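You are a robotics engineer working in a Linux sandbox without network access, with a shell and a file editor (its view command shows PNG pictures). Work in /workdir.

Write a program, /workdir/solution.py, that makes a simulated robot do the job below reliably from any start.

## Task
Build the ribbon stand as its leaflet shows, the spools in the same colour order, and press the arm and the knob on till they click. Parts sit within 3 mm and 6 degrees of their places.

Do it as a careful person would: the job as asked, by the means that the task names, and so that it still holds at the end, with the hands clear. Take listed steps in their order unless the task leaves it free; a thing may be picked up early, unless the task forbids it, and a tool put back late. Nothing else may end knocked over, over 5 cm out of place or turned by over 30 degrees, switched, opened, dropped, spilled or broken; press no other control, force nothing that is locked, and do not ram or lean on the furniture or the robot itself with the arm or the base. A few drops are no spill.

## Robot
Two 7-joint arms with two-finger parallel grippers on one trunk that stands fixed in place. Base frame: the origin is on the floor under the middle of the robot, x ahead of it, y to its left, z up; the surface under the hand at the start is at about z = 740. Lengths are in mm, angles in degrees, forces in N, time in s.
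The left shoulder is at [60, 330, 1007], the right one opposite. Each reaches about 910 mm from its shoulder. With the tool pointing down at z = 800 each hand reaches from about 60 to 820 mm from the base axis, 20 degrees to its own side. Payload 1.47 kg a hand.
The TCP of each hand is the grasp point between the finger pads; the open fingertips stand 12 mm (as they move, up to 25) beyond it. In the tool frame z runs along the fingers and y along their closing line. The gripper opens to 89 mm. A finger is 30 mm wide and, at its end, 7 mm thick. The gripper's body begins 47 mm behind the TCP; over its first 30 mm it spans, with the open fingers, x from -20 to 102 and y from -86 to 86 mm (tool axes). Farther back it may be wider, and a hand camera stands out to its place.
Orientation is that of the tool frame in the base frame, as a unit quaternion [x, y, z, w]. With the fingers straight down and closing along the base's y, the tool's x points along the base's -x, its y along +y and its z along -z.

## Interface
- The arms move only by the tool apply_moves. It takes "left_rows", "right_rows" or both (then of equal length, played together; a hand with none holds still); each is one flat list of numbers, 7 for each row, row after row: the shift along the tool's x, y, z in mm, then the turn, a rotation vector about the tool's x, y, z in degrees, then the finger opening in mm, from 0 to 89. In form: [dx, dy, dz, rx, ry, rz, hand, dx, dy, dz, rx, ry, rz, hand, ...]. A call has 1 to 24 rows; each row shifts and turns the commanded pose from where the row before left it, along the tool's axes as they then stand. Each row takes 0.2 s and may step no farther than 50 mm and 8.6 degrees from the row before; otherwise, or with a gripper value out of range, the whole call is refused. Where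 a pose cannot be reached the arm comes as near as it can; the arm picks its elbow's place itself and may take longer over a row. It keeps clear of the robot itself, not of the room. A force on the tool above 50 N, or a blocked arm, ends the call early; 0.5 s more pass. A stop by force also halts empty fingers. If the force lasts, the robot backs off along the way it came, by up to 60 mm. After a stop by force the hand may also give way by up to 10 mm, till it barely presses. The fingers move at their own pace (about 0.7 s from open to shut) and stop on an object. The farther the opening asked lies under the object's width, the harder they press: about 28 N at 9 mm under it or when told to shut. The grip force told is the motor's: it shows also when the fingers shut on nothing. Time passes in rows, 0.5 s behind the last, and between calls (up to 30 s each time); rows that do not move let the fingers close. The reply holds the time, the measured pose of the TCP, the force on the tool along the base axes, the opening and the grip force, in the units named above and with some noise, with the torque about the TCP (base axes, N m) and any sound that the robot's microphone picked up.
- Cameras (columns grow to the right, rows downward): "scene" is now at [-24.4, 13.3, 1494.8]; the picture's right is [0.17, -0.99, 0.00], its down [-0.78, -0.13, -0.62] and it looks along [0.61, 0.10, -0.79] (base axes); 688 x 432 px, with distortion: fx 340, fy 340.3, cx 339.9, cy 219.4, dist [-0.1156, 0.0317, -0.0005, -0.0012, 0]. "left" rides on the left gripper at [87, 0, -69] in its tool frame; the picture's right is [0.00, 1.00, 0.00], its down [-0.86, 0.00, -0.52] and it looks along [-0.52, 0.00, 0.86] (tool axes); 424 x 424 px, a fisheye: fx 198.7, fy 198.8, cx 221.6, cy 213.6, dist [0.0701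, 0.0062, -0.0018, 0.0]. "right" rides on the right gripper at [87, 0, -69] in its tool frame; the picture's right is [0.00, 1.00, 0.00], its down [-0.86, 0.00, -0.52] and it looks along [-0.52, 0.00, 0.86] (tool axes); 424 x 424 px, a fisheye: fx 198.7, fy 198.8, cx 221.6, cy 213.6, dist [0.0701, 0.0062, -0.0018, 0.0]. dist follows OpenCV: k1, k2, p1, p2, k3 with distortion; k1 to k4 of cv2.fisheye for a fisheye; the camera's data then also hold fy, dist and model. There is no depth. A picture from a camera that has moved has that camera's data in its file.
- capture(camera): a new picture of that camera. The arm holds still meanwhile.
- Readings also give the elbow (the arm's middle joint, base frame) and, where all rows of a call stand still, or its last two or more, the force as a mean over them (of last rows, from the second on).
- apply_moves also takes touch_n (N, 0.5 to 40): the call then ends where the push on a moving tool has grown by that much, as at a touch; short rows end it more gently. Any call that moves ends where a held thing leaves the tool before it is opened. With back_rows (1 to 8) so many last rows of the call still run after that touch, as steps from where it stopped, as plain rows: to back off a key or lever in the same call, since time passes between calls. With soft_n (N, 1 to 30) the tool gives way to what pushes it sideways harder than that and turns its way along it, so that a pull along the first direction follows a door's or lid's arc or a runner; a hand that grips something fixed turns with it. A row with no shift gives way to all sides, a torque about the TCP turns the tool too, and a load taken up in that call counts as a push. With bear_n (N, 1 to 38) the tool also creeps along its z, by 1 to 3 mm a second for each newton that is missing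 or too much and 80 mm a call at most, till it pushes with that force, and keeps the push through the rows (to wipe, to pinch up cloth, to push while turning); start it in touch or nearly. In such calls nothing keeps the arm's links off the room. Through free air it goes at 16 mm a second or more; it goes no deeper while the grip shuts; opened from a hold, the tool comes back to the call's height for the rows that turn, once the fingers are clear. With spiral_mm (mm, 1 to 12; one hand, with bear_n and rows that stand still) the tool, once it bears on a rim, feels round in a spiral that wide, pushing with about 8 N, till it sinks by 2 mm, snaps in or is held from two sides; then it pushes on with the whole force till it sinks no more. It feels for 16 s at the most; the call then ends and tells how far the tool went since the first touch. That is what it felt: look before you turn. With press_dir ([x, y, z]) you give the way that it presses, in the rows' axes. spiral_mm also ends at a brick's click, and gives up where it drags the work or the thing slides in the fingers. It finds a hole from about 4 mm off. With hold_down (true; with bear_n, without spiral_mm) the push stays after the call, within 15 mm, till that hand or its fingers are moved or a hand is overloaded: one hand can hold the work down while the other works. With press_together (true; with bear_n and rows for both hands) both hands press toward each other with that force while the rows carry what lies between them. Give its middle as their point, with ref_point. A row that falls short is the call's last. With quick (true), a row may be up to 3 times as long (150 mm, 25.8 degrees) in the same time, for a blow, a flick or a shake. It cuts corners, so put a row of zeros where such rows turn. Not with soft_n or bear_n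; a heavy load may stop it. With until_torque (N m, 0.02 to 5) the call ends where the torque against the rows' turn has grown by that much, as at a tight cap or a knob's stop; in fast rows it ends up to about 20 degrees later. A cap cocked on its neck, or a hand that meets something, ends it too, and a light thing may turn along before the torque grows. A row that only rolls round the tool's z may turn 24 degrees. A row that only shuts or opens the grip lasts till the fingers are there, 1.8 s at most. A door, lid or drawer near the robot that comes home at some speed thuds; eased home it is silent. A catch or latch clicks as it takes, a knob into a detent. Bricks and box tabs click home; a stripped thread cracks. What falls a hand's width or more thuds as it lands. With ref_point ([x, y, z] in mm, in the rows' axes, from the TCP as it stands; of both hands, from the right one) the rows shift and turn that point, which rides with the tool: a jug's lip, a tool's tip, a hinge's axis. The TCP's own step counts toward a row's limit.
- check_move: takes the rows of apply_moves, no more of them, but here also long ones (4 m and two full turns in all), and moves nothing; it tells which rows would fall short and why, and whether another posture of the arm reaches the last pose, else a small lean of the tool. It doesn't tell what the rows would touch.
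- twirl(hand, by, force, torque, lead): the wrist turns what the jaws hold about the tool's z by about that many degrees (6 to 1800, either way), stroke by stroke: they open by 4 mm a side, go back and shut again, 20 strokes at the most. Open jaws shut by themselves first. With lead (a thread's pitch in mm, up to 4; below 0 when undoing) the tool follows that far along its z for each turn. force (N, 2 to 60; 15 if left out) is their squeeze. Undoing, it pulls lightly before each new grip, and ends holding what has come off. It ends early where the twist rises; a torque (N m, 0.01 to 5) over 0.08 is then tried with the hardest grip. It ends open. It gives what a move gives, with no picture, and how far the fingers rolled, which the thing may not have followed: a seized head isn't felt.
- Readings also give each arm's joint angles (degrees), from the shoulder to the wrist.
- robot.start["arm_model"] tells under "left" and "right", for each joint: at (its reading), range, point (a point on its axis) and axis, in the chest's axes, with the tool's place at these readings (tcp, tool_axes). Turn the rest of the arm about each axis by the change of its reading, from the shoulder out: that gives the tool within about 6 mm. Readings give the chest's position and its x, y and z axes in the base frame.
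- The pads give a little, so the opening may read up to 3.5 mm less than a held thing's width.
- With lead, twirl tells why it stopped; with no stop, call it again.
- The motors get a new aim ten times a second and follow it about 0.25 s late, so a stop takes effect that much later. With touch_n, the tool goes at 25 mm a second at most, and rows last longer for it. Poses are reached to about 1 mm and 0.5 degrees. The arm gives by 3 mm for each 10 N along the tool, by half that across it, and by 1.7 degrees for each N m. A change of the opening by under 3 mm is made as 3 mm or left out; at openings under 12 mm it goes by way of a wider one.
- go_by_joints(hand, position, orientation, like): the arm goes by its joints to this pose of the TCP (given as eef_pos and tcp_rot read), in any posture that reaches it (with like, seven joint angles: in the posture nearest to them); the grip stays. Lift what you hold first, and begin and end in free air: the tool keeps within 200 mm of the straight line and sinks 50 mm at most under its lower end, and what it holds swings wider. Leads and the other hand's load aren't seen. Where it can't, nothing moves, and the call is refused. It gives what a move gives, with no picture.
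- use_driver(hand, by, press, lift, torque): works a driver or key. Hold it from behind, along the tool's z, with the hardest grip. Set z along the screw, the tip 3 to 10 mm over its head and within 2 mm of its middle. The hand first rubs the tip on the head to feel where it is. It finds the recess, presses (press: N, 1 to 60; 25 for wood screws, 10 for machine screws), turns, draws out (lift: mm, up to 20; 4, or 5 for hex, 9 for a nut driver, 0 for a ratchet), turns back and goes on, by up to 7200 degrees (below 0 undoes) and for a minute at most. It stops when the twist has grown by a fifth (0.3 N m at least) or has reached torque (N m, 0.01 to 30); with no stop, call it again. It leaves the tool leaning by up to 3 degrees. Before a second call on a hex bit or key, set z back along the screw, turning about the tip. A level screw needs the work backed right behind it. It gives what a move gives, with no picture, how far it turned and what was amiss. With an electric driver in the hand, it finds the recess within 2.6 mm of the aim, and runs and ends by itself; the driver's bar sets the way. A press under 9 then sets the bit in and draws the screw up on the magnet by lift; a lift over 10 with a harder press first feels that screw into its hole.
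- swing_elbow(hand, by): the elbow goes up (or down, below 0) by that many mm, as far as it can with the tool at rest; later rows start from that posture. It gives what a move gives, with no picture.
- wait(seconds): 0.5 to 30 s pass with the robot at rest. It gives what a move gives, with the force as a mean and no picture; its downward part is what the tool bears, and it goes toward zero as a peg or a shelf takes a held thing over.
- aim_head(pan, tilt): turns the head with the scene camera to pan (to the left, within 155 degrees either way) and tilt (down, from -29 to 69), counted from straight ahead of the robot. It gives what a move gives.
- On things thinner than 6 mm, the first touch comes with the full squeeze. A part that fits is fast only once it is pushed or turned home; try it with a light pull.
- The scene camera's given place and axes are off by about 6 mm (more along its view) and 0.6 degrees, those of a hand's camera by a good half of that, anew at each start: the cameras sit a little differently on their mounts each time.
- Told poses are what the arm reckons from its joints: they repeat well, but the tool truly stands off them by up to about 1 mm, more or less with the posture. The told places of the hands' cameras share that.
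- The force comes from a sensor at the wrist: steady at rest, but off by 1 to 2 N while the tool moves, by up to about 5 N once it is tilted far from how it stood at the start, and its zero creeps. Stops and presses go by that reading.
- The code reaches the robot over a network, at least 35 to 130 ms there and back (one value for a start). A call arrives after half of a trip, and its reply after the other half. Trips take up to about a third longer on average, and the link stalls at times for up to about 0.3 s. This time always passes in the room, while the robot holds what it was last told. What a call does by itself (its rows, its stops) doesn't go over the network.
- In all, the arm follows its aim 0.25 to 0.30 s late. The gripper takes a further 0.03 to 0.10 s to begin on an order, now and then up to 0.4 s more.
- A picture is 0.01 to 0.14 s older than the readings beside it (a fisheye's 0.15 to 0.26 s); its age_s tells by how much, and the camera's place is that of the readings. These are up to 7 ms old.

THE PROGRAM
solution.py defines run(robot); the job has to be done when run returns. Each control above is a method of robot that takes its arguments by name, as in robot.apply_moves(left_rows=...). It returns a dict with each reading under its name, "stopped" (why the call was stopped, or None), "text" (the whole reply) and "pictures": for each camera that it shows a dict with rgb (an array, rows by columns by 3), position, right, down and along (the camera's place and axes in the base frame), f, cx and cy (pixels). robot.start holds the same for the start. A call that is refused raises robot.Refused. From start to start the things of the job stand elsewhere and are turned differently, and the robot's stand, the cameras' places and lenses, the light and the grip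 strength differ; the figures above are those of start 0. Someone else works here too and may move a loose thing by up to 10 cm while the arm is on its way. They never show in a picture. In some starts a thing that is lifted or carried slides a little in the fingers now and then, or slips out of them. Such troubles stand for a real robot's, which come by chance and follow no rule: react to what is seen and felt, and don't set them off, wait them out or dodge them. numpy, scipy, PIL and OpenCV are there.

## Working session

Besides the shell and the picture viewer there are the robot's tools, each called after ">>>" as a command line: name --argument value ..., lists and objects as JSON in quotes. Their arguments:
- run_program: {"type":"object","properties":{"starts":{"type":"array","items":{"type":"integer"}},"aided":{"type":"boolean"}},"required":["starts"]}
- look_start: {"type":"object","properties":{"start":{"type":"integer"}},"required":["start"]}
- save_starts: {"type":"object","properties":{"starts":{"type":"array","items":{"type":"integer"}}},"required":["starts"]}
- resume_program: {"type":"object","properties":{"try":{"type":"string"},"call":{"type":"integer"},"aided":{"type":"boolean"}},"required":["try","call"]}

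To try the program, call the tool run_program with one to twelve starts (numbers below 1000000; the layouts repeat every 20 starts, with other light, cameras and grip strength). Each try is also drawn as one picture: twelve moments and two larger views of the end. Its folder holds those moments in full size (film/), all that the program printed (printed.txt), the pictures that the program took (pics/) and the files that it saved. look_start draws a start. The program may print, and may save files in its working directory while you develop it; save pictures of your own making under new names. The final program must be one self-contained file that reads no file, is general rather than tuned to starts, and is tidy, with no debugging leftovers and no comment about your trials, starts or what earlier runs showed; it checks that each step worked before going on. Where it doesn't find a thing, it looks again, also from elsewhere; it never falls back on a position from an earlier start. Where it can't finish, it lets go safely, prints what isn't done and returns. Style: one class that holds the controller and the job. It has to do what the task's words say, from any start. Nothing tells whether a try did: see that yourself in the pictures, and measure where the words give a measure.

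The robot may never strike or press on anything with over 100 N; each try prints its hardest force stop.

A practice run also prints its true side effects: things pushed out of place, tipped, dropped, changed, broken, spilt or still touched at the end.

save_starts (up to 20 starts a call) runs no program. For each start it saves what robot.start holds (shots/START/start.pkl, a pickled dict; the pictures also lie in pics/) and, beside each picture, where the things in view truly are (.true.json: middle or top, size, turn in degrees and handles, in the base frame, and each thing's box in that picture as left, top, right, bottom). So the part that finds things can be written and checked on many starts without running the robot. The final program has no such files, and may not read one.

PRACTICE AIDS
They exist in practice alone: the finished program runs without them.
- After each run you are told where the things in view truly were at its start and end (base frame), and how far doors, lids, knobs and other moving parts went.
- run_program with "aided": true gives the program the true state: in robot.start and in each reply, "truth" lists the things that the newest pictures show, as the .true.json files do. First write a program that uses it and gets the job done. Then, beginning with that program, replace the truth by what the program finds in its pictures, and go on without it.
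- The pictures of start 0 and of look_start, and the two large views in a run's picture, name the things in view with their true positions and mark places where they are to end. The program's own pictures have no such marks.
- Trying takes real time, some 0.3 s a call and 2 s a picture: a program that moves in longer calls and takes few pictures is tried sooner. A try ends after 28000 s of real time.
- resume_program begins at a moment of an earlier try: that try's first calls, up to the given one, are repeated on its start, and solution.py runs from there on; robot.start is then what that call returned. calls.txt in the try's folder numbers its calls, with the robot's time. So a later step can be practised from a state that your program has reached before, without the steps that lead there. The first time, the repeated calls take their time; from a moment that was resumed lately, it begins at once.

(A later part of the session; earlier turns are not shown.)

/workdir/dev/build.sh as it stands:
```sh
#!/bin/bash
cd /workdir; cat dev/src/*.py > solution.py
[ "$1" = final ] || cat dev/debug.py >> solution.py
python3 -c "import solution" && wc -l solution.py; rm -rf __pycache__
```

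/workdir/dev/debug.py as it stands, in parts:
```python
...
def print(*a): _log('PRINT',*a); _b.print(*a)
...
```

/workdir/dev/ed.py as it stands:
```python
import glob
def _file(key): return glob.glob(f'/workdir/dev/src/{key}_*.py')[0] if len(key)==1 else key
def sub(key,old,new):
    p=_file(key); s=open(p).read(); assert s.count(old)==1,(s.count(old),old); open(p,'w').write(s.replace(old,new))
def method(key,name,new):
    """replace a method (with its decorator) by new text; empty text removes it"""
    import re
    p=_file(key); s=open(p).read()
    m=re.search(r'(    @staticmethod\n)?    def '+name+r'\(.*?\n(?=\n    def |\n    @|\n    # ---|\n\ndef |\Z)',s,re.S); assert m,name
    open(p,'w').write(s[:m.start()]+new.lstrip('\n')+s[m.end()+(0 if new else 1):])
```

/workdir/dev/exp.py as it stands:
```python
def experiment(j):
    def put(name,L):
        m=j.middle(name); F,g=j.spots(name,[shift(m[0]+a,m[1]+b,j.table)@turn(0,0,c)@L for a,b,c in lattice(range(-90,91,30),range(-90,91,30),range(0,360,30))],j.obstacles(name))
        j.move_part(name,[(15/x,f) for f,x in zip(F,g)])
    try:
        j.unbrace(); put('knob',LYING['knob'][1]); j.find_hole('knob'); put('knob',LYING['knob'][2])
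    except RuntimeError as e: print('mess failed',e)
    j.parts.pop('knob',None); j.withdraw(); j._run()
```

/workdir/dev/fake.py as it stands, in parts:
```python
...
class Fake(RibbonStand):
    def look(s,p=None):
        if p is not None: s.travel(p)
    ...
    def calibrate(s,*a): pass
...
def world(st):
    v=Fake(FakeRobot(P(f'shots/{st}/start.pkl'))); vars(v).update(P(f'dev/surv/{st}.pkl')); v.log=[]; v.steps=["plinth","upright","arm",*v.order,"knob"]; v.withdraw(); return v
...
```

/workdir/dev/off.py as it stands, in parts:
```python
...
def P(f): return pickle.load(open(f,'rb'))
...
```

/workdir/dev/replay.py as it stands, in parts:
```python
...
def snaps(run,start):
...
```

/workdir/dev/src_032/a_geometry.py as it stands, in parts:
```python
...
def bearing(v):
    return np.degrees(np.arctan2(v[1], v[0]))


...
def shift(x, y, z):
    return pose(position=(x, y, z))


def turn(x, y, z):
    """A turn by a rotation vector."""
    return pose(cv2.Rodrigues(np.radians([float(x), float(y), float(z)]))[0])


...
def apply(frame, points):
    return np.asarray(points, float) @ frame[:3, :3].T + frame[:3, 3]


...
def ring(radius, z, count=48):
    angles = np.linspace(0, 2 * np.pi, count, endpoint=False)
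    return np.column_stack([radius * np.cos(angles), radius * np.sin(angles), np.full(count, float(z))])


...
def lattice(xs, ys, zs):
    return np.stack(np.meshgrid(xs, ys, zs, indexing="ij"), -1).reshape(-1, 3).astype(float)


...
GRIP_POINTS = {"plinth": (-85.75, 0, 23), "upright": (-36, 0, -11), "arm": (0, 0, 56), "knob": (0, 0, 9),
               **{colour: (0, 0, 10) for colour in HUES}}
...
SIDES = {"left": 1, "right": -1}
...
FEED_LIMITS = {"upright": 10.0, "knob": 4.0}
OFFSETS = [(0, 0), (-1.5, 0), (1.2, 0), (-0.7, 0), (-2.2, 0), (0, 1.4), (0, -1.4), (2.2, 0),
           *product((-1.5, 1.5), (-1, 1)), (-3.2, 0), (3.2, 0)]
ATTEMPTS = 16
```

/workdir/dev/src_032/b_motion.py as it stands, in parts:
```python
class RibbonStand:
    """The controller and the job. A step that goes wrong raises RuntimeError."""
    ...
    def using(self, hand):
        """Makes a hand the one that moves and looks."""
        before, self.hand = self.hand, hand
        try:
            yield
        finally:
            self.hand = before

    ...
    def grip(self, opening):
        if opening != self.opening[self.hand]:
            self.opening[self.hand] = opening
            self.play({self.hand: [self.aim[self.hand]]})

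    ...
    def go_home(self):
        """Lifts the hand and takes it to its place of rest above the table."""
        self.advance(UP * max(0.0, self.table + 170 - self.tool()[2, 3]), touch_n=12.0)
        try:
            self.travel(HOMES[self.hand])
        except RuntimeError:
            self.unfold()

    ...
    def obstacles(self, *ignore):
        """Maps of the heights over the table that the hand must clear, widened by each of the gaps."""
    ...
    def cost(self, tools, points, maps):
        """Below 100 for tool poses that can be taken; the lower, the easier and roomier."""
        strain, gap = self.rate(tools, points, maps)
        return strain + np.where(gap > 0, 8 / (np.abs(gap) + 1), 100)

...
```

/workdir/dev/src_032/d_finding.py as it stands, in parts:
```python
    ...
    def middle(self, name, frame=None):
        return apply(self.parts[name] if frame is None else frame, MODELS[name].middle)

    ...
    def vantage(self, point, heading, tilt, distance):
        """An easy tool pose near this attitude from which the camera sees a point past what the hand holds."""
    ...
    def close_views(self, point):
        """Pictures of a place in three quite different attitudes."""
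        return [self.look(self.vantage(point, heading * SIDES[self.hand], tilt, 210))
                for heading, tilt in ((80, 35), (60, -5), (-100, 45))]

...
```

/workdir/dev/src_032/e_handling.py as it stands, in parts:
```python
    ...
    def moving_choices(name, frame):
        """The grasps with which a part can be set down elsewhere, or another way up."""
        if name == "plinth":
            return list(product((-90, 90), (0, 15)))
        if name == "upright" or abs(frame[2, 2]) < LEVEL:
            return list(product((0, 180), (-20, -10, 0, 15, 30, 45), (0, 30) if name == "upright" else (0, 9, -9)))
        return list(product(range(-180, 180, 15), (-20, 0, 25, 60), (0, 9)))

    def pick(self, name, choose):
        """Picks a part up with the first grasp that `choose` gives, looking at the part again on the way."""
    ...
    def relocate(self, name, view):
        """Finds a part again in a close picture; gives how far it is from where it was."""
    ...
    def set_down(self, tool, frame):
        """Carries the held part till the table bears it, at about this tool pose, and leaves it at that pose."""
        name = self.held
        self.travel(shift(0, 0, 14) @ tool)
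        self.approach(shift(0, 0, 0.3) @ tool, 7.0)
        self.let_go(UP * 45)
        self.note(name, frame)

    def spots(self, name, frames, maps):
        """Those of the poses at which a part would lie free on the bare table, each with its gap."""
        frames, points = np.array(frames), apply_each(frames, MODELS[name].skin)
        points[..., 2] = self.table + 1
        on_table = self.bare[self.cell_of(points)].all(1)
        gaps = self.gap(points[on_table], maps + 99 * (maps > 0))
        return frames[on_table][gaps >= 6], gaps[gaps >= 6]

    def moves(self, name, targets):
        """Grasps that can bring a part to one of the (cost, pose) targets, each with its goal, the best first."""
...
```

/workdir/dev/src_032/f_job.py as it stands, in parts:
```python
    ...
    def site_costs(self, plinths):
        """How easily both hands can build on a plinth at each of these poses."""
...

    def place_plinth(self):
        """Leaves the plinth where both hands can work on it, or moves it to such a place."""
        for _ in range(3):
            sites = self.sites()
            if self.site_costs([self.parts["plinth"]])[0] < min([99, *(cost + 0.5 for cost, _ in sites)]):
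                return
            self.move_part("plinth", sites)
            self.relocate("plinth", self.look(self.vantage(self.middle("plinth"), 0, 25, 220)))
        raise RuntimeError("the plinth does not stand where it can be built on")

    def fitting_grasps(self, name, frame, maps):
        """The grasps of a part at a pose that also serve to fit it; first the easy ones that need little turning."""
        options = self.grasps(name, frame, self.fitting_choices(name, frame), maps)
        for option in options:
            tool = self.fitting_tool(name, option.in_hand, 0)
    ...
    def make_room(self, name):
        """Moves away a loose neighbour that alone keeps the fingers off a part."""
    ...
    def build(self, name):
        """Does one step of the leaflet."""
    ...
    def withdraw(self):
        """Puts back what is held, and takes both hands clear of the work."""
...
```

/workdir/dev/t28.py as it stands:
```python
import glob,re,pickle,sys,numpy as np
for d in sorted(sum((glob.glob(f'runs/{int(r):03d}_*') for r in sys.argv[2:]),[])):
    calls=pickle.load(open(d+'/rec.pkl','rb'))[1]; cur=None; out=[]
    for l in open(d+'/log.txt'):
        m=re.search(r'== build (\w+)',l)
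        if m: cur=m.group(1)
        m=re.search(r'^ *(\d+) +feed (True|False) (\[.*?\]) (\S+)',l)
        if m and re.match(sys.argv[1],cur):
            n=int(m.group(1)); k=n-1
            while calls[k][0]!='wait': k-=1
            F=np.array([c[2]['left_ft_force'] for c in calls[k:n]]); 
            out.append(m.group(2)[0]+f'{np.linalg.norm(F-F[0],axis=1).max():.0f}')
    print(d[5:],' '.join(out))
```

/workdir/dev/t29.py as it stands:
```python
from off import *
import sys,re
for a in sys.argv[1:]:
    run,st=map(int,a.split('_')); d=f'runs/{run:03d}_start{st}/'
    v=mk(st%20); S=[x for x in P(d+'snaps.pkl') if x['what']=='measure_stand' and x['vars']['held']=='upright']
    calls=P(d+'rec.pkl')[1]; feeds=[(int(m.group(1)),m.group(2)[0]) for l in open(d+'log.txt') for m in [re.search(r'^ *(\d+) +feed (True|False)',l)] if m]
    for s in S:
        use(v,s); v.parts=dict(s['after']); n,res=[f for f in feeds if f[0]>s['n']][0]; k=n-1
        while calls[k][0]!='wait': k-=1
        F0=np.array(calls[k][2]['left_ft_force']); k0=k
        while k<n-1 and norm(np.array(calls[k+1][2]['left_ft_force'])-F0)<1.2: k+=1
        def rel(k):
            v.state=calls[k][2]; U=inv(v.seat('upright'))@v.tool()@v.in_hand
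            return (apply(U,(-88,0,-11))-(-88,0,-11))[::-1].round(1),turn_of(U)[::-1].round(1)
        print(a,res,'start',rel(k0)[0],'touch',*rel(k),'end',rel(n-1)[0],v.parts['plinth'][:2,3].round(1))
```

View /workdir/runs/032_start58/film.png

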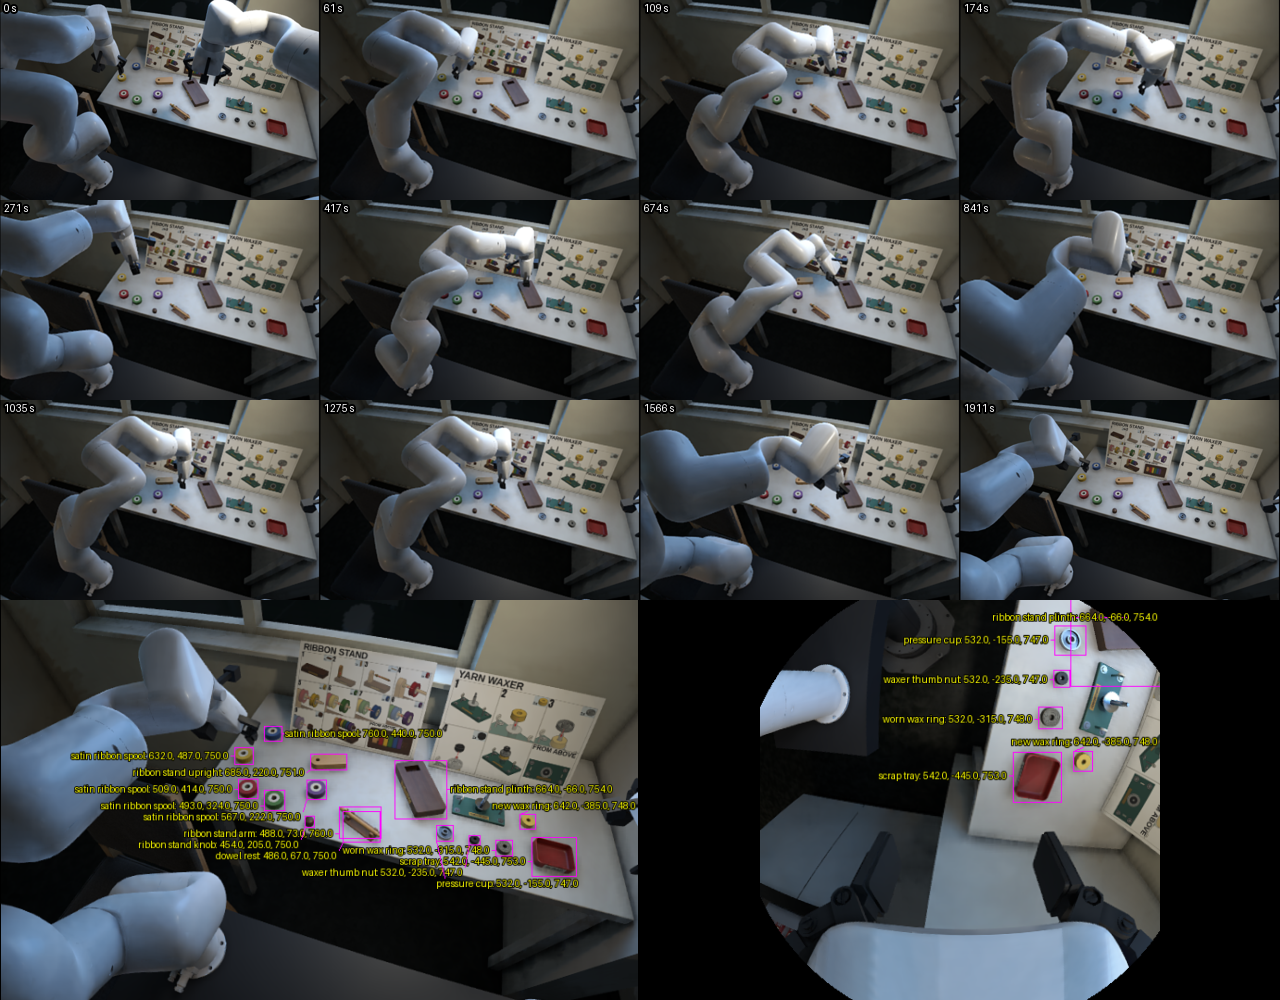

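```bash
cd /workdir && python3 dev/t29.py 32_69 32_45 32_51 32_63 32_40 2>&1 | cut -c1-150; dev/L 32 69 | sed -n '/build upright/,/build arm/p' | grep "picked\|held\|inspect\|feed True" | cut -c1-150; dev/L 32 69 mount | cut -c1-100; cat dev/fake.py
```

```text
32_69 F start [-0.3 -0.1 24.1] touch [-0.9  0.1 20.2] [-0.1 -0.1 -0. ] end [-0.8 -0.2 19.2] [603.1  48.1]
32_69 F start [-1.4  0.2 23.9] touch [-1.4  0.1 20.1] [-0.1 -0.1 -0.1] end [-2.   0.2 19.5] [602.7  48.6]
32_69 F start [ 1.9 -0.4 23.9] touch [ 1.1  0.7 19.8] [-0.2 -0.1 -0.1] end [ 0.6  0.6 19.6] [602.7  48.2]
32_69 F start [-1.1 -0.2 24.1] touch [-1.4 -0.1 20.6] [ 0.1 -0.2 -0.1] end [-1.4  0.2 19.9] [602.6  48.6]
32_69 F start [-2.4  0.1 24. ] touch [-2.5 -0.1 19.8] [-0.1 -0.2 -0. ] end [-2.6  0.3 19.6] [602.7  48.4]
32_69 F start [-0.3  1.  24.3] touch [-0.3  0.9 20.5] [ 0.1 -0.1 -0.1] end [-0.8  1.7 20.2] [602.7  48.7]
32_69 F start [-0.5 -1.9 24.1] touch [-0.7 -1.7 21.7] [ 0.2 -0.1 -0.1] end [-1.1 -1.  20.2] [602.8  48.6]
32_69 F start [ 2.2 -0.1 23.8] touch [ 2.1 -0.1 21.5] [0.1 0.  0.2] end [ 1.2  0.1 20.5] [602.5  48.7]
32_69 F start [-1.8 -0.6 24. ] touch [-1.8 -0.7 20.8] [ 0. -0.  0.] end [-2.  -0.5 20.5] [602.7  48.2]
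32_69 F start [-1.8  0.7 23.5] touch [-1.4  1.  21.2] [ 0.1  0.  -0. ] end [-1.4  1.  20.2] [602.7  48.6]
32_69 T start [ 1.5 -1.4 23.6] touch [ 1.4 -1.4 19.8] [ 0.3  0.1 -0. ] end [ 1.2 -1.1 14.8] [602.6  48.6]
32_45 T start [ 0.4 -0.2 24.2] touch [-0.3  0.8 13.9] [-0.2  0.1  0.1] end [-0.3  0.8 13.9] [584.9  40.8]
32_51 T start [ 0.3 -0.3 23.8] touch [-0.1  0.1 12.8] [0.  0.1 0. ] end [-0.1  0.1 12.8] [666.6  52.7]
32_63 T start [ 0.2  0.1 23.7] touch [ 0.1 -0.3 20.3] [0.3 0.1 0.1] end [-1.  -0.2 14. ] [545.8 111.5]
32_40 T start [-0.3  0.  24. ] touch [-0.5 -0.  13.1] [-0.2 -0.1 -0.1] end [-0.5 -0.  13.1] [595.6 -26.8]
 109 picked upright (0,0,0) 3.31 w 43.90 sup 0.83 0.84 [35.99,0.04,3.81] 
 144 picked upright (180,45,36) 1.12 w 43.90 sup 0.84 0.85 [-0.93,-0.12,9.98] 
 168 held [0.37,0.12,0.26] [-0.01,0.4,0.08] sup 0.82 w 43.90 
 198 held [-0.63,0.04,-0.32] [-0.01,-0.19,0.04] sup 0.85 w 43.90 
 230 held [0.03,0,-0.07] [-0,-0.19,0.04] sup 0.87 w 43.90 
 263 held [0.03,0.03,-0.09] [0.04,-0.36,0.06] sup 0.87 w 43.90 
 293 held [-0.01,-0.03,0.04] [-0.01,-0.34,-0] sup 0.88 w 43.90 
 327 held [-4.1,0.03,1.3] [-0.02,-3.49,-0.06] sup 0.78 w 43.90 
 356 held [-2.15,0.02,-0.99] [-0.02,-3.34,-0.01] sup 0.88 w 43.90 
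 383 held [0.18,-0.01,-0.03] [-0.01,-0.38,0.15] sup 0.80 w 43.90 
 408 held [0.18,-0,0.39] [-0,0.33,0.06] sup 0.79 w 43.90 
 437 held [0.01,-0.03,0.16] [-0.01,0.01,0.04] sup 0.78 w 43.90 
 469 held [0.12,0.07,0.06] [-0.01,0.07,0.03] sup 0.78 w 43.90 
 481 feed True [1.36,-1] 14.77 [-0.4,0.1,-1.1]
 490 feed True [1.36,-1] 0.78 [-1.1,0.7,1.9]
 502 inspect upright short 0.02 sup [0.75,0.61] allow 0.00 
 52 mount [5.74,2.59,-2.65] [-0.5,-0.17,-0.14] 739.93 ['red','yellow','green','blue','purple'] 
"""kinematic stand-in: perfect vision, no physics; tests the planning"""
exec(open('/workdir/dev/off.py').read())
class FakeRobot:
    class Refused(Exception): pass
    def __init__(s,start):
        s.start=start; s.st=dict(start); s.T={h:pose(Rotation.from_quat(start[h+'_tcp_rot']).as_matrix(),start[h+'_eef_pos']) for h in SIDES}; s.minw=0; s.n=0
        for h in SIDES: s.st[h+'_joint angles']=[0]*6+[start[h+'_joint angles'][6]]
    def roll(s,h): return tool_angles(s.T[h])[0]-bearing(s.T[h][:3,3]-[60,330*SIDES[h],0])
    def apply_moves(s,**k):
        s.st=dict(s.st); s.n+=1
        for h in SIDES:
            for r in np.reshape(k.get(h+'_rows',[]),(-1,7)):
                assert norm(r[:3])<50 and norm(r[3:6])<8.6,r
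                s.T[h]=s.T[h]@shift(*r[:3])@turn(*r[3:6]); j=s.st[h+'_joint angles'][6]*SIDES[h]
                s.st.update({h+'_eef_pos':s.T[h][:3,3],h+'_tcp_rot':Rotation.from_matrix(s.T[h][:3,:3]).as_quat(),h+'_width':r[6] or s.minw,h+'_joint angles':[0]*6+[SIDES[h]*(j+wrap(s.roll(h)-j))]})
        s.st['stopped']=None; return s.st
    def wait(s,**k): return s.apply_moves()
    def check_move(s,**k): return {}
class Fake(RibbonStand):
    def look(s,p=None):
        if p is not None: s.travel(p)
    def fit(s,v,shape,guess,*a,**k): return guess,1.
    def likeness(s,*a): return 1.
    def calibrate(s,*a): pass
    def grasp(s,*a):
        g=RibbonStand.grasp(s,*a); s.robot.minw=g.width if not s.held else s.robot.minw; return g
    def press(s,limit): s.clicked=limit>20
    def move_part(s,name,t):
        RibbonStand.move_part(s,name,t); s.log.append(f'MOVE{s.holder[0]}:{name[0]}')
    def routes(s,goal):
        R=RibbonStand.routes(s,goal)
        if R and s.held in (*HUES,'knob') and len(R[0])>14 and tool_angles(goal)[1]<-30:
            p=R[0]; flat=np.argmax([abs(tool_angles(t)[1]-49)>30 for t in p]); d=np.r_[0,np.cumsum(norm(np.diff(p[:,:3,3],axis=0),axis=1))]
            s.log.append(f'{s.held[0]}:{s.hazard(p,s.obstacles()):.1f},{d[flat]:.0f}/{d[-1]:.0f}')
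        return R
def world(st):
    v=Fake(FakeRobot(P(f'shots/{st}/start.pkl'))); vars(v).update(P(f'dev/surv/{st}.pkl')); v.log=[]; v.steps=["plinth","upright","arm",*v.order,"knob"]; v.withdraw(); return v
if __name__=='__main__':
    for st in map(int,sys.argv[1:]) if sys.argv[1:] else sorted(int(os.path.basename(f)[:-4]) for f in glob.glob('dev/surv/*.pkl')):
        v=world(st); t=time.time()
        try:
            for n in v.steps: v.build(n)
            v.withdraw()
        except RuntimeError as e: v.log.append('FAIL '+str(e))
        print(st,*v.log,round(time.time()-t),'s',flush=True)
```

```bash
cd /workdir && cat dev/t16.py | head -40; cat > dev/surv2.py <<'E'
from off import *
for d in sorted(glob.glob('runs/03[12]_start*')):
    st=int(d.split('start')[1]); s=[x for x in P(d+'/snaps.pkl') if x['what']=='build'][0]['vars']
    pickle.dump({k:s[k] for k in ('table','surroundings','bare','leaflet','parts','order','mount','told_mount')},open(f'dev/surv/{st%20}.pkl','wb'))
E
python3 dev/surv2.py; ls dev/surv; grep -h "relocate .* moved" runs/02[3-9]_*/log.txt runs/03*_*/log.txt | awk '$5>15{print $3,$5,$7}' | tr '\n' ';' | cut -c1-900
```

```text
__name__='x'; exec(open('/workdir/dev/fake.py').read())
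import copy,collections
RibbonStand.find_hole=lambda self,name:None
rng=np.random.default_rng(int(sys.argv[1]))
FL=lambda n:shift(0,0,2*MODELS[n].middle[2])@turn(180,0,0)
cases={'upright':[('down',LYING['upright'][0]@FL('upright')),('side',LYING['upright'][2]),('up',LYING['upright'][0])],'arm':[('table',LYING['arm'][1])],
 'green':[('rim',LYING['red'][1]),('flat',np.eye(4)),('lean',shift(0,0,16.1)@turn(0,35,0)),('plinth',shift(0,0,28))],'knob':[('side',LYING['knob'][1]),('dome',LYING['knob'][2]),('plinth',shift(0,0,28)@LYING['knob'][1])]}
res=collections.defaultdict(list)
for st in map(int,sys.argv[2:]):
    v=world(st)
    for n in v.steps:
        for tag,L in cases.get(n,[]):
            w=copy.deepcopy(v); w.log=[]
            while True:
                a,b=v.middle(n),apply(v.parts['plinth'],(150,0,0)); p=a+(b-a)*rng.random()+rng.normal(0,50,3)
                if tag=='plinth': p=apply(v.parts['plinth'],(rng.uniform(55,85),rng.uniform(-20,20),0))
                T=shift(p[0],p[1],v.table)@turn(0,0,rng.uniform(0,360))@L
                if tag=='plinth' or len(w.spots(n,[T],w.obstacles(n))[0]): break
            w.parts[n]=T; t=time.time()
            try: w.withdraw(); w.build(n); res[n,tag].append(sum('MOVE' in x for x in w.log))
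            except RuntimeError as e: res[n,tag].append('F'); print(st,n,tag,T[:2,3].round(),round(bearing(T[:3,2*(abs(T[2,2])<.9 and n!='upright')])),w.log,e,round(time.time()-t),flush=True)
        v.build(n)
print(dict(res))
0.pkl
1.pkl
10.pkl
11.pkl
12.pkl
13.pkl
14.pkl
15.pkl
16.pkl
17.pkl
18.pkl
19.pkl
2.pkl
3.pkl
4.pkl
5.pkl
6.pkl
7.pkl
8.pkl
9.pkl
upright 73.04 0.12;upright 99.21 0.00;upright 22.21 0.36;upright 63.72 0.04;upright 55.63 0.12;plinth 106.56 0.20;
```

```bash
cd /workdir && cat > dev/t32.py <<'E'
"""displaced parts: t32.py SEED REGEX COUNT STARTS"""
__name__='x'; exec(open('/workdir/dev/fake.py').read())
import copy,collections,re
RibbonStand.find_hole=lambda self,name:None
res=collections.defaultdict(list)
for st in map(int,sys.argv[4:]):
    v=world(st); rng=np.random.default_rng([int(sys.argv[1]),st]); names=[n for n in v.steps if re.match(sys.argv[2],n)]; v0=copy.deepcopy(v)
    for n in v.steps:
        for _ in range(int(sys.argv[3])*(n in names)):
            w=copy.deepcopy(v); w.log=[]; maps=w.obstacles(n,'rest'*(n=='arm')); c=v.middle(n)*[1,1,0]
            for k in range(3000):
                a=rng.uniform(0,6.283); D=shift(*(c+rng.uniform(45,100)*np.array([np.cos(a),np.sin(a),0])))@turn(0,0,rng.uniform(-20,20))@shift(*-c)
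                m='rest' if n=='arm' else n
                if len(w.spots(m,[D@v.parts[m]],maps)[0]): break
            else: continue
            w.parts[n]=T=D@v.parts[n]; w.parts[m]=D@v.parts[m]; t=time.time()
            try: w.build(n); res[n].append(sum('MOVE' in x for x in w.log))
            except RuntimeError as e: res[n].append('F'); print(st,n,v.middle(n,T)[:2].round(),round(bearing(T[:3,2*(n=='arm')])),w.log,e,round(time.time()-t),flush=True)
        if n==names[-1]: break
        v.build(n)
print({k:dict(collections.Counter(x)) for k,x in res.items()})
E
export OMP_NUM_THREADS=1 OPENBLAS_NUM_THREADS=1; (timeout 560 python3 dev/t32.py 1 plinth 12 $(seq 0 19) > /tmp/p.txt 2>&1 & timeout 560 python3 dev/t32.py 1 upright 5 $(seq 0 19) > /tmp/u.txt 2>&1; wait); cut -c1-110 /tmp/p.txt | tail -30; cut -c1-130 /tmp/u.txt | tail -20
```

```text
12 plinth [704.  23.] -109 [] there is no way to move the plinth 0
12 plinth [716. -22.] -95 [] there is no way to move the plinth 0
13 plinth [628.   1.] -87 [] there is no way to move the plinth 0
14 plinth [667.   9.] -77 [] there is no way to move the plinth 0
{'plinth': {1: 203, 0: 33, 'F': 4}}
{'upright': {1: 39, 0: 59, 2: 2}}
```

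```bash
cd /workdir/dev && python3 - <<'E'
from ed import *
sub('a','''OFFSETS = [(0, 0), (-1.5, 0), (1.2, 0), (-0.7, 0), (-2.2, 0), (0, 1.4), (0, -1.4), (2.2, 0),
           *product((-1.5, 1.5), (-1, 1)), (-3.2, 0), (3.2, 0)]
''','''OFFSETS = [(0, 0), *-ring(1.6, 0, 6)[:, :2], *-ring(2.6, 0, 8)[:, :2]]
''')
sub('e','''            return list(product((-90, 90), (0, 15)))
''','''            return [(side, tilt, along) for side in (-90, 90) for tilt, along in ((0, 0), (15, 0), (30, 2))]
''')
method('e','move_part','''
    def able_hand(self, name, targets):
        """The hand, by preference the left, that can bring a part to one of the targets; None if neither can."""
        for hand in SIDES:
            with self.using(hand):
                if self.moves(name, targets):
                    return hand
        return None

    def move_part(self, name, targets):
        """Moves a part to one of the (cost, pose) targets."""
        hand = self.able_hand(name, targets)
        if hand is None:
            raise RuntimeError(f"there is no way to move the {name}")
        if hand == "right":
            self.go_home()
        with self.using(hand):
            if hand == "right":
                self.grip(89.0)
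                self.calibrate(self.close_views(self.middle("plinth")), ["plinth"])
            self.set_down(*self.pick(name, lambda: self.moves(name, targets)).goal)
            if hand == "right":
                self.go_home()
''')
method('f','sites','''
    def plinth_spots(self, headings):
        """The free places near the plinth for it to stand with one of these headings, each with its gap."""
        places = self.parts["plinth"][:3, 3] + lattice(range(-150, 61, 10), range(-120, 166, 15), [0])
        turned = [turn(0, 0, heading) for heading in headings]
        frames = [shift(*place) @ frame for frame in turned for place in places]
        return self.spots("plinth", frames, self.obstacles("plinth"))

    def sites(self):
        """The best places for the plinth with the arm pointing to the left hand, each with its cost."""
        frames, gaps = self.plinth_spots(range(60, 125, 10))
        if not len(frames):
            return []
        costs = self.site_costs(frames) + 20 / gaps + norm((frames - self.parts["plinth"])[:, :3, 3], axis=1) / 400
        return [(costs[k], frames[k]) for k in np.argsort(costs)[:80]]

    def stopovers(self):
        """Places for a plinth that cannot go to a site in one move; they cost less the nearer its socket comes."""
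        frames, gaps = self.plinth_spots(range(0, 360, 20))
        return [(norm(apply(frame, GRIP_POINTS["plinth"]) - self.shoulder["left"]) / 30 + 20 / gap, frame)
                for frame, gap in zip(frames, gaps)]
''')
method('f','place_plinth','''
    def place_plinth(self):
        """Leaves the plinth where both hands can work on it, or moves it to such a place."""
        for _ in range(4):
            sites = self.sites()
            if self.site_costs([self.parts["plinth"]])[0] < min([99, *(cost + 0.5 for cost, _ in sites)]):
                return
            if not self.able_hand("plinth", sites):
                self.make_room("plinth")
                sites = self.stopovers()
            self.move_part("plinth", sites)
            self.relocate("plinth", self.look(self.vantage(self.middle("plinth"), 0, 25, 220)))
        raise RuntimeError("the plinth does not stand where it can be built on")
''')
E
cd /workdir; sed -i "s/s.log.append(f'MOVE{s.holder\[0\]}:{name\[0\]}')/s.log.append(f'MOVE{s.holder[0]}:{name[0]}{tool_angles(s.picked_at)[1]:.0f}')/" dev/fake.py
sed -i 's/if len(w.spots(m,\[D@v.parts\[m\]\],maps)\[0\]): break/pts=apply(D@v.parts[m],MODELS[m].skin); cl=w.cell_of(pts)\n                if w.bare[cl].all() and (maps[cl][:,0]<=0).all(): break/' dev/t32.py
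export OMP_NUM_THREADS=1 OPENBLAS_NUM_THREADS=1; (timeout 560 python3 dev/t32.py 1 plinth 30 $(seq 0 19) > /tmp/p.txt 2>&1 & timeout 560 python3 dev/fake.py > /tmp/u.txt 2>&1; wait); cut -c1-110 /tmp/p.txt | tail -30; sed 's/ [rygbpk]:[0-9.]*,[0-9/]*//g' /tmp/u.txt | tr '\n' ';'
```

```text
1 plinth [474. 106.] -88 [] there is no way to move the upright 1
1 plinth [463. 107.] -107 [] there is no way to move the upright 1
14 plinth [667.   9.] -77 [] there is no way to move the upright 2
14 plinth [667.  19.] -84 [] there is no way to move the upright 2
14 plinth [638.   9.] -80 [] there is no way to move the upright 1
19 plinth [558. -80.] 169 [] the left hand found no way to [ 523. -132.  792.] 0
{'plinth': {1: 512, 'F': 6, 0: 77, 3: 3, 2: 2}}
0 MOVEl:p-0 MOVEl:u-10 8 s;1 MOVEl:p-0 7 s;2 MOVEl:p15 MOVEl:u-10 8 s;3 7 s;4 MOVEr:p0 8 s;5 MOVEl:p0 8 s;6 MOVEl:u-10 9 s;7 MOVEl:p-0 MOVEl:u-0 MOVEl:b-20 13 s;8 MOVEr:p-0 8 s;9 MOVEl:p-0 MOVEl:u-0 9 s;10 MOVEl:p-0 8 s;11 MOVEl:p15 8 s;12 MOVEl:p0 MOVEl:u0 MOVEl:k-20 MOVEl:k60 MOVEl:k-20 MOVEl:k60 FAIL the knob could not be picked up 21 s;13 MOVEl:p-0 8 s;14 MOVEl:p0 8 s;15 MOVEl:p0 8 s;16 MOVEl:p15 8 s;17 MOVEl:p-0 8 s;18 MOVEl:p15 8 s;19 MOVEl:p0 8 s;
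```

```bash
cd /workdir && sed -i 's/    def calibrate(s,\*a): pass/    def calibrate(s,*a): pass\n    def find_hole(s,*a): pass/' dev/fake.py && python3 dev/fake.py 12 | cut -c1-200; bash dev/build.sh
```

```text
12 MOVEl:p0 MOVEl:u0 r:3.8,325/410 y:3.1,188/250 g:3.7,353/473 b:3.3,306/391 p:5.9,17/333 MOVEl:k-20 k:9.6,216/431 13 s
1674 solution.py
```

>>> run_program --starts '[58,69]'

```text
start 58: the program ran to its end; ended at 940 s after 806 calls; force stops 0; side effects: none; picture: runs/033_start58/film.png
truly, at the start (base frame, mm): ribbon stand plinth middle [652.0, 19.0, 754.0], turned -144.0 degrees; ribbon stand upright middle [685.0, 220.0, 751.0], turned -68.0 degrees; satin ribbon spool middle [509.0, 414.0, 750.0], turned -160.0 degrees; satin ribbon spool middle [632.0, 487.0, 750.0], turned -63.0 degrees; satin ribbon spool middle [493.0, 324.0, 750.0], turned -54.0 degrees; satin ribbon spool middle [760.0, 440.0, 750.0], turned 168.0 degrees; satin ribbon spool middle [567.0, 222.0, 750.0], turned -97.0 degrees; ribbon stand arm middle [488.0, 73.0, 760.0], turned -25.0 degrees; ribbon stand knob middle [454.0, 205.0, 750.0], turned -7.0 degrees; dowel rest middle [486.0, 67.0, 750.0], turned -115.0 degrees; pressure cup middle [532.0, -155.0, 747.0], turned -90.0 degrees; waxer thumb nut middle [532.0, -235.0, 747.0], turned -90.0 degrees; worn wax ring middle [532.0, -315.0, 748.0], turned -90.0 degrees
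truly, at the end (base frame, mm): ribbon stand plinth middle [601.0, 101.0, 754.0], turned 89.0 degrees; ribbon stand upright middle [600.0, 36.0, 803.0], turned -90.0 degrees; satin ribbon spool middle [600.0, 64.0, 834.0], turned 179.0 degrees; satin ribbon spool middle [601.0, 84.0, 833.0], turned 2.0 degrees; satin ribbon spool middle [601.0, 105.0, 832.0], turned 2.0 degrees; satin ribbon spool middle [602.0, 125.0, 832.0], turned 2.0 degrees; satin ribbon spool middle [602.0, 148.0, 831.0], turned -5.0 degrees; ribbon stand knob middle [603.0, 170.0, 832.0], turned -1.0 degrees; scrap tray middle [542.0, -445.0, 753.0], turned -90.0 degrees; worn wax ring middle [532.0, -315.0, 748.0], turned -90.0 degrees; waxer thumb nut middle [532.0, -235.0, 747.0], turned -90.0 degrees; new wax ring middle [642.0, -385.0, 748.0], turned -90.0 degrees; dowel rest middle [486.0, 67.0, 750.0], turned -115.0 degrees; pressure cup middle [532.0, -155.0, 747.0], turned -90.0 degrees
The ribbon stand is built.
done ['plinth', 'upright', 'arm', 'red', 'yellow', 'green', 'blue', 'purple', 'knob'] calls 806 cpu 30

start 69: the program ran to its end; ended at 836 s after 712 calls; force stops 0; side effects: none; picture: runs/033_start69/film.png
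truly, at the start (base frame, mm): ribbon stand plinth middle [622.0, 4.0, 754.0], turned -106.0 degrees; ribbon stand upright middle [644.0, 261.0, 751.0], turned 159.0 degrees; satin ribbon spool middle [565.0, 360.0, 750.0], turned 49.0 degrees; satin ribbon spool middle [605.0, 475.0, 750.0], turned 115.0 degrees; satin ribbon spool middle [667.0, 365.0, 750.0], turned 119.0 degrees; satin ribbon spool middle [459.0, 342.0, 750.0], turned -56.0 degrees; satin ribbon spool middle [531.0, 222.0, 750.0], turned 93.0 degrees; ribbon stand arm middle [445.0, 68.0, 760.0], turned -16.0 degrees; ribbon stand knob middle [515.0, 149.0, 750.0], turned -87.0 degrees; pressure cup middle [482.0, -155.0, 747.0], turned -90.0 degrees; dowel rest middle [445.0, 62.0, 750.0], turned -106.0 degrees; waxer thumb nut middle [482.0, -235.0, 747.0], turned -90.0 degrees; worn wax ring middle [482.0, -315.0, 748.0], turned -90.0 degrees
truly, at the end (base frame, mm): ribbon stand plinth middle [604.0, 51.0, 754.0], turned 90.0 degrees; ribbon stand upright middle [604.0, -14.0, 803.0], turned -90.0 degrees; satin ribbon spool middle [604.0, 14.0, 834.0], turned -3.0 degrees; satin ribbon spool middle [604.0, 35.0, 833.0], turned -176.0 degrees; satin ribbon spool middle [604.0, 55.0, 832.0], turned -179.0 degrees; satin ribbon spool middle [604.0, 75.0, 832.0], turned 2.0 degrees; satin ribbon spool middle [603.0, 97.0, 831.0], turned -176.0 degrees; ribbon stand knob middle [604.0, 119.0, 832.0], turned 1.0 degrees; scrap tray middle [492.0, -445.0, 753.0], turned -90.0 degrees; worn wax ring middle [482.0, -315.0, 748.0], turned -90.0 degrees; waxer thumb nut middle [482.0, -235.0, 747.0], turned -90.0 degrees; new wax ring middle [592.0, -385.0, 748.0], turned -90.0 degrees; pressure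 cup middle [482.0, -155.0, 747.0], turned -90.0 degrees; dowel rest middle [444.0, 62.0, 750.0], turned -106.0 degrees
The ribbon stand is built.
done ['plinth', 'upright', 'arm', 'red', 'yellow', 'green', 'blue', 'purple', 'knob'] calls 712 cpu 28
```

```bash
cd /workdir; dev/L 33 58 | grep -v "unbrace\|go_home" | cut -c1-170 | sed -n '/build plinth/,/build upright/p' | head -30; python3 dev/t28.py upright 33; cat dev/mkexp.py
```

```text
 58 == build plinth t 77.60
 58 move_part plinth . t 77.60
 69 travel l [718,74.8,848]/[-54,15] [-132,-56,133,72,54,61,-60] 0.08
 71 relocate plinth moved 1.18 sup 0.82 
 81 picked plinth (90,15,0) 4.75 w 17.60 sup 0.73 0.79 [-5.87,85.86,39.02] 
 81 set_down [606.4,-20.6,778]/[-180,15] [601.7,65.2,740]/[-90,180] t 105.00
 89 travel l [606.4,-20.6,792]/[-180,15] [-138,-64,154,49,30,85,-160] 0.13
 99 travel l [576.6,66.9,880.9]/[0,15] [-103,-28,128,112,23,38,14] 0.07
 101 relocate plinth moved 1.12 sup 0.82 
 101 == build upright t 132.10
033_start58 T1 T1
033_start69 T2 T0
"""mkexp.py RUN START N: solution.py = src + debug + state of the snapshot at call N + dev/exp.py (defines experiment(job))"""
import sys,glob,pickle,zlib,base64; sys.path.insert(0,'/workdir/dev')
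from replay import snaps
run,start,n=map(int,sys.argv[1:4])
s=[x for x in pickle.load(open(f'/workdir/runs/{run:03d}_start{start}/snaps.pkl','rb')) if x['n']==n][-1]; v=s['vars']; print(s['what'])
src=''.join(open(f).read() for f in sorted(glob.glob('/workdir/dev/src/*.py'))+['/workdir/dev/debug.py','/workdir/dev/exp.py'])
src+=f'''
import zlib as _z, base64 as _64
def _go(self):
    vars(self).update(_pickle.loads(_z.decompress(_64.b64decode({base64.b64encode(zlib.compress(pickle.dumps(v)))!r})))); self.pause(); self.take_in(self.state,['left','right']); experiment(self)
RibbonStand._run=RibbonStand.run; RibbonStand.run=_go
_run0=run
def run(robot):
    robot.start=dict(_pickle.loads(_64.b64decode({base64.b64encode(pickle.dumps(pickle.load(open(f'/workdir/runs/{run:03d}_start{start}/rec.pkl','rb'))[0]))!r})))
    _run0(robot)
'''
open('/workdir/solution.py','w').write(src)
```

```bash
cd /workdir && cat > dev/exp.py <<'E'

def experiment(job):
    job.build('plinth'); job.build('upright'); job.withdraw()
E
python3 dev/mkexp.py 32 58 152
```

```text
build
```

>>> resume_program --try "032_start58" --call 152 --aided true

```text
start 58: the program ran to its end; ended at 400 s after 180 calls; force stops 0; side effects: none; picture: runs/034_start58/film.png
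truly, at the start (base frame, mm): ribbon stand plinth middle [652.0, 19.0, 754.0], turned -144.0 degrees; ribbon stand upright middle [685.0, 220.0, 751.0], turned -68.0 degrees; satin ribbon spool middle [509.0, 414.0, 750.0], turned -160.0 degrees; satin ribbon spool middle [632.0, 487.0, 750.0], turned -63.0 degrees; satin ribbon spool middle [493.0, 324.0, 750.0], turned -54.0 degrees; satin ribbon spool middle [760.0, 440.0, 750.0], turned 168.0 degrees; satin ribbon spool middle [567.0, 222.0, 750.0], turned -97.0 degrees; ribbon stand arm middle [488.0, 73.0, 760.0], turned -25.0 degrees; ribbon stand knob middle [454.0, 205.0, 750.0], turned -7.0 degrees; dowel rest middle [486.0, 67.0, 750.0], turned -115.0 degrees; pressure cup middle [532.0, -155.0, 747.0], turned -90.0 degrees; waxer thumb nut middle [532.0, -235.0, 747.0], turned -90.0 degrees; worn wax ring middle [532.0, -315.0, 748.0], turned -90.0 degrees
truly, at the end (base frame, mm): ribbon stand plinth middle [605.0, 55.0, 754.0], turned 80.0 degrees; ribbon stand upright middle [593.0, -10.0, 803.0], turned 87.0 degrees; satin ribbon spool middle [509.0, 414.0, 750.0], turned -160.0 degrees; satin ribbon spool middle [632.0, 487.0, 750.0], turned -63.0 degrees; satin ribbon spool middle [493.0, 324.0, 750.0], turned -54.0 degrees; satin ribbon spool middle [760.0, 440.0, 750.0], turned 168.0 degrees; satin ribbon spool middle [567.0, 222.0, 750.0], turned -97.0 degrees; ribbon stand arm middle [488.0, 73.0, 760.0], turned -25.0 degrees; ribbon stand knob middle [454.0, 205.0, 750.0], turned -7.0 degrees; scrap tray middle [542.0, -445.0, 753.0], turned -90.0 degrees; worn wax ring middle [532.0, -315.0, 748.0], turned -90.0 degrees; waxer thumb nut middle [532.0, -235.0, 747.0], turned -90.0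 degrees; new wax ring middle [642.0, -385.0, 748.0], turned -90.0 degrees; dowel rest middle [486.0, 67.0, 750.0], turned -115.0 degrees; pressure cup middle [532.0, -155.0, 747.0], turned -90.0 degrees
done ['plinth', 'upright'] calls 180 cpu 4
```

```bash
cd /workdir && dev/L 34 58 | grep -v "unbrace\|go_home" | cut -c1-170 | head -22; bash dev/build.sh; rm -rf dev/src_034; cp -r dev/src dev/src_034
```

```text
 1 == build plinth t 200.00
 1 move_part plinth . t 200.00
 8 travel l [736.6,-19.7,849]/[-62,30] [22,51,3,69,26,39,-57] 0.02
 10 relocate plinth moved 0.57 sup 0.87 plinth err[0.3,0.3,-0.1]t0
 26 picked plinth (90,30,2) 23.31 w 17.60 sup 0.74 0.84 [-13.79,85.76,38.7] plinth err[0.9,0.3,11.8]t0
 26 set_down [560.9,77,779.1]/[70,30] [643.9,54.2,739.9]/[160,180] t 224.60
 35 travel l [560.9,77,793.1]/[70,30] [63,42,-32,98,-10,55,113] 0.15
 45 travel l [618.7,55.9,880.7]/[0,15] [37,26,-10,102,-4,39,30] 0.08
 47 relocate plinth moved 0.83 sup 0.85 plinth err[-0.7,0.4,-0.1]t0
 47 move_part plinth . t 251.00
 53 travel l [563.8,84,844.9]/[-110,0] [14,26,14,105,-8,50,-79] 0.07
 55 relocate plinth moved 0.31 sup 0.75 plinth err[-0.6,0.3,-0.1]t0
 69 picked plinth (-90,0,0) 3.47 w 17.60 sup 0.73 0.79 [-0.48,-86.21,36.43] plinth err[0.4,0.9,11.8]t0
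 69 set_down [589.4,-30,774.9]/[-10,-0] [604.3,54.4,739.9]/[-100,180] t 273.90
 76 travel l [589.4,-30,788.9]/[-10,-0] [37,45,-4,82,3,53,22] 0.14
 86 travel l [558.7,43.9,874.4]/[15,25] [60,19,-28,118,-21,30,67] 0.02
 88 relocate plinth moved 1.09 sup 0.83 plinth err[-0.3,0,-0.1]t0
 88 == build upright t 294.60
 95 travel l [671.2,257.2,839.7]/[-69,45] [-18,33,16,104,54,44,-114] 0.08
 97 relocate upright moved 0.84 sup 0.81 upright err[0.2,0.3,-0.1]t0
 107 picked upright (180,45,36) 0.98 w 44.00 sup 0.82 0.84 [-1.11,-0.1,10.72] upright err[0.2,0,13.8]t0
 119 travel l [467.1,-95.7,838.9]/[35,45] [70,36,-11,96,-44,62,122] 0.17
1674 solution.py
```

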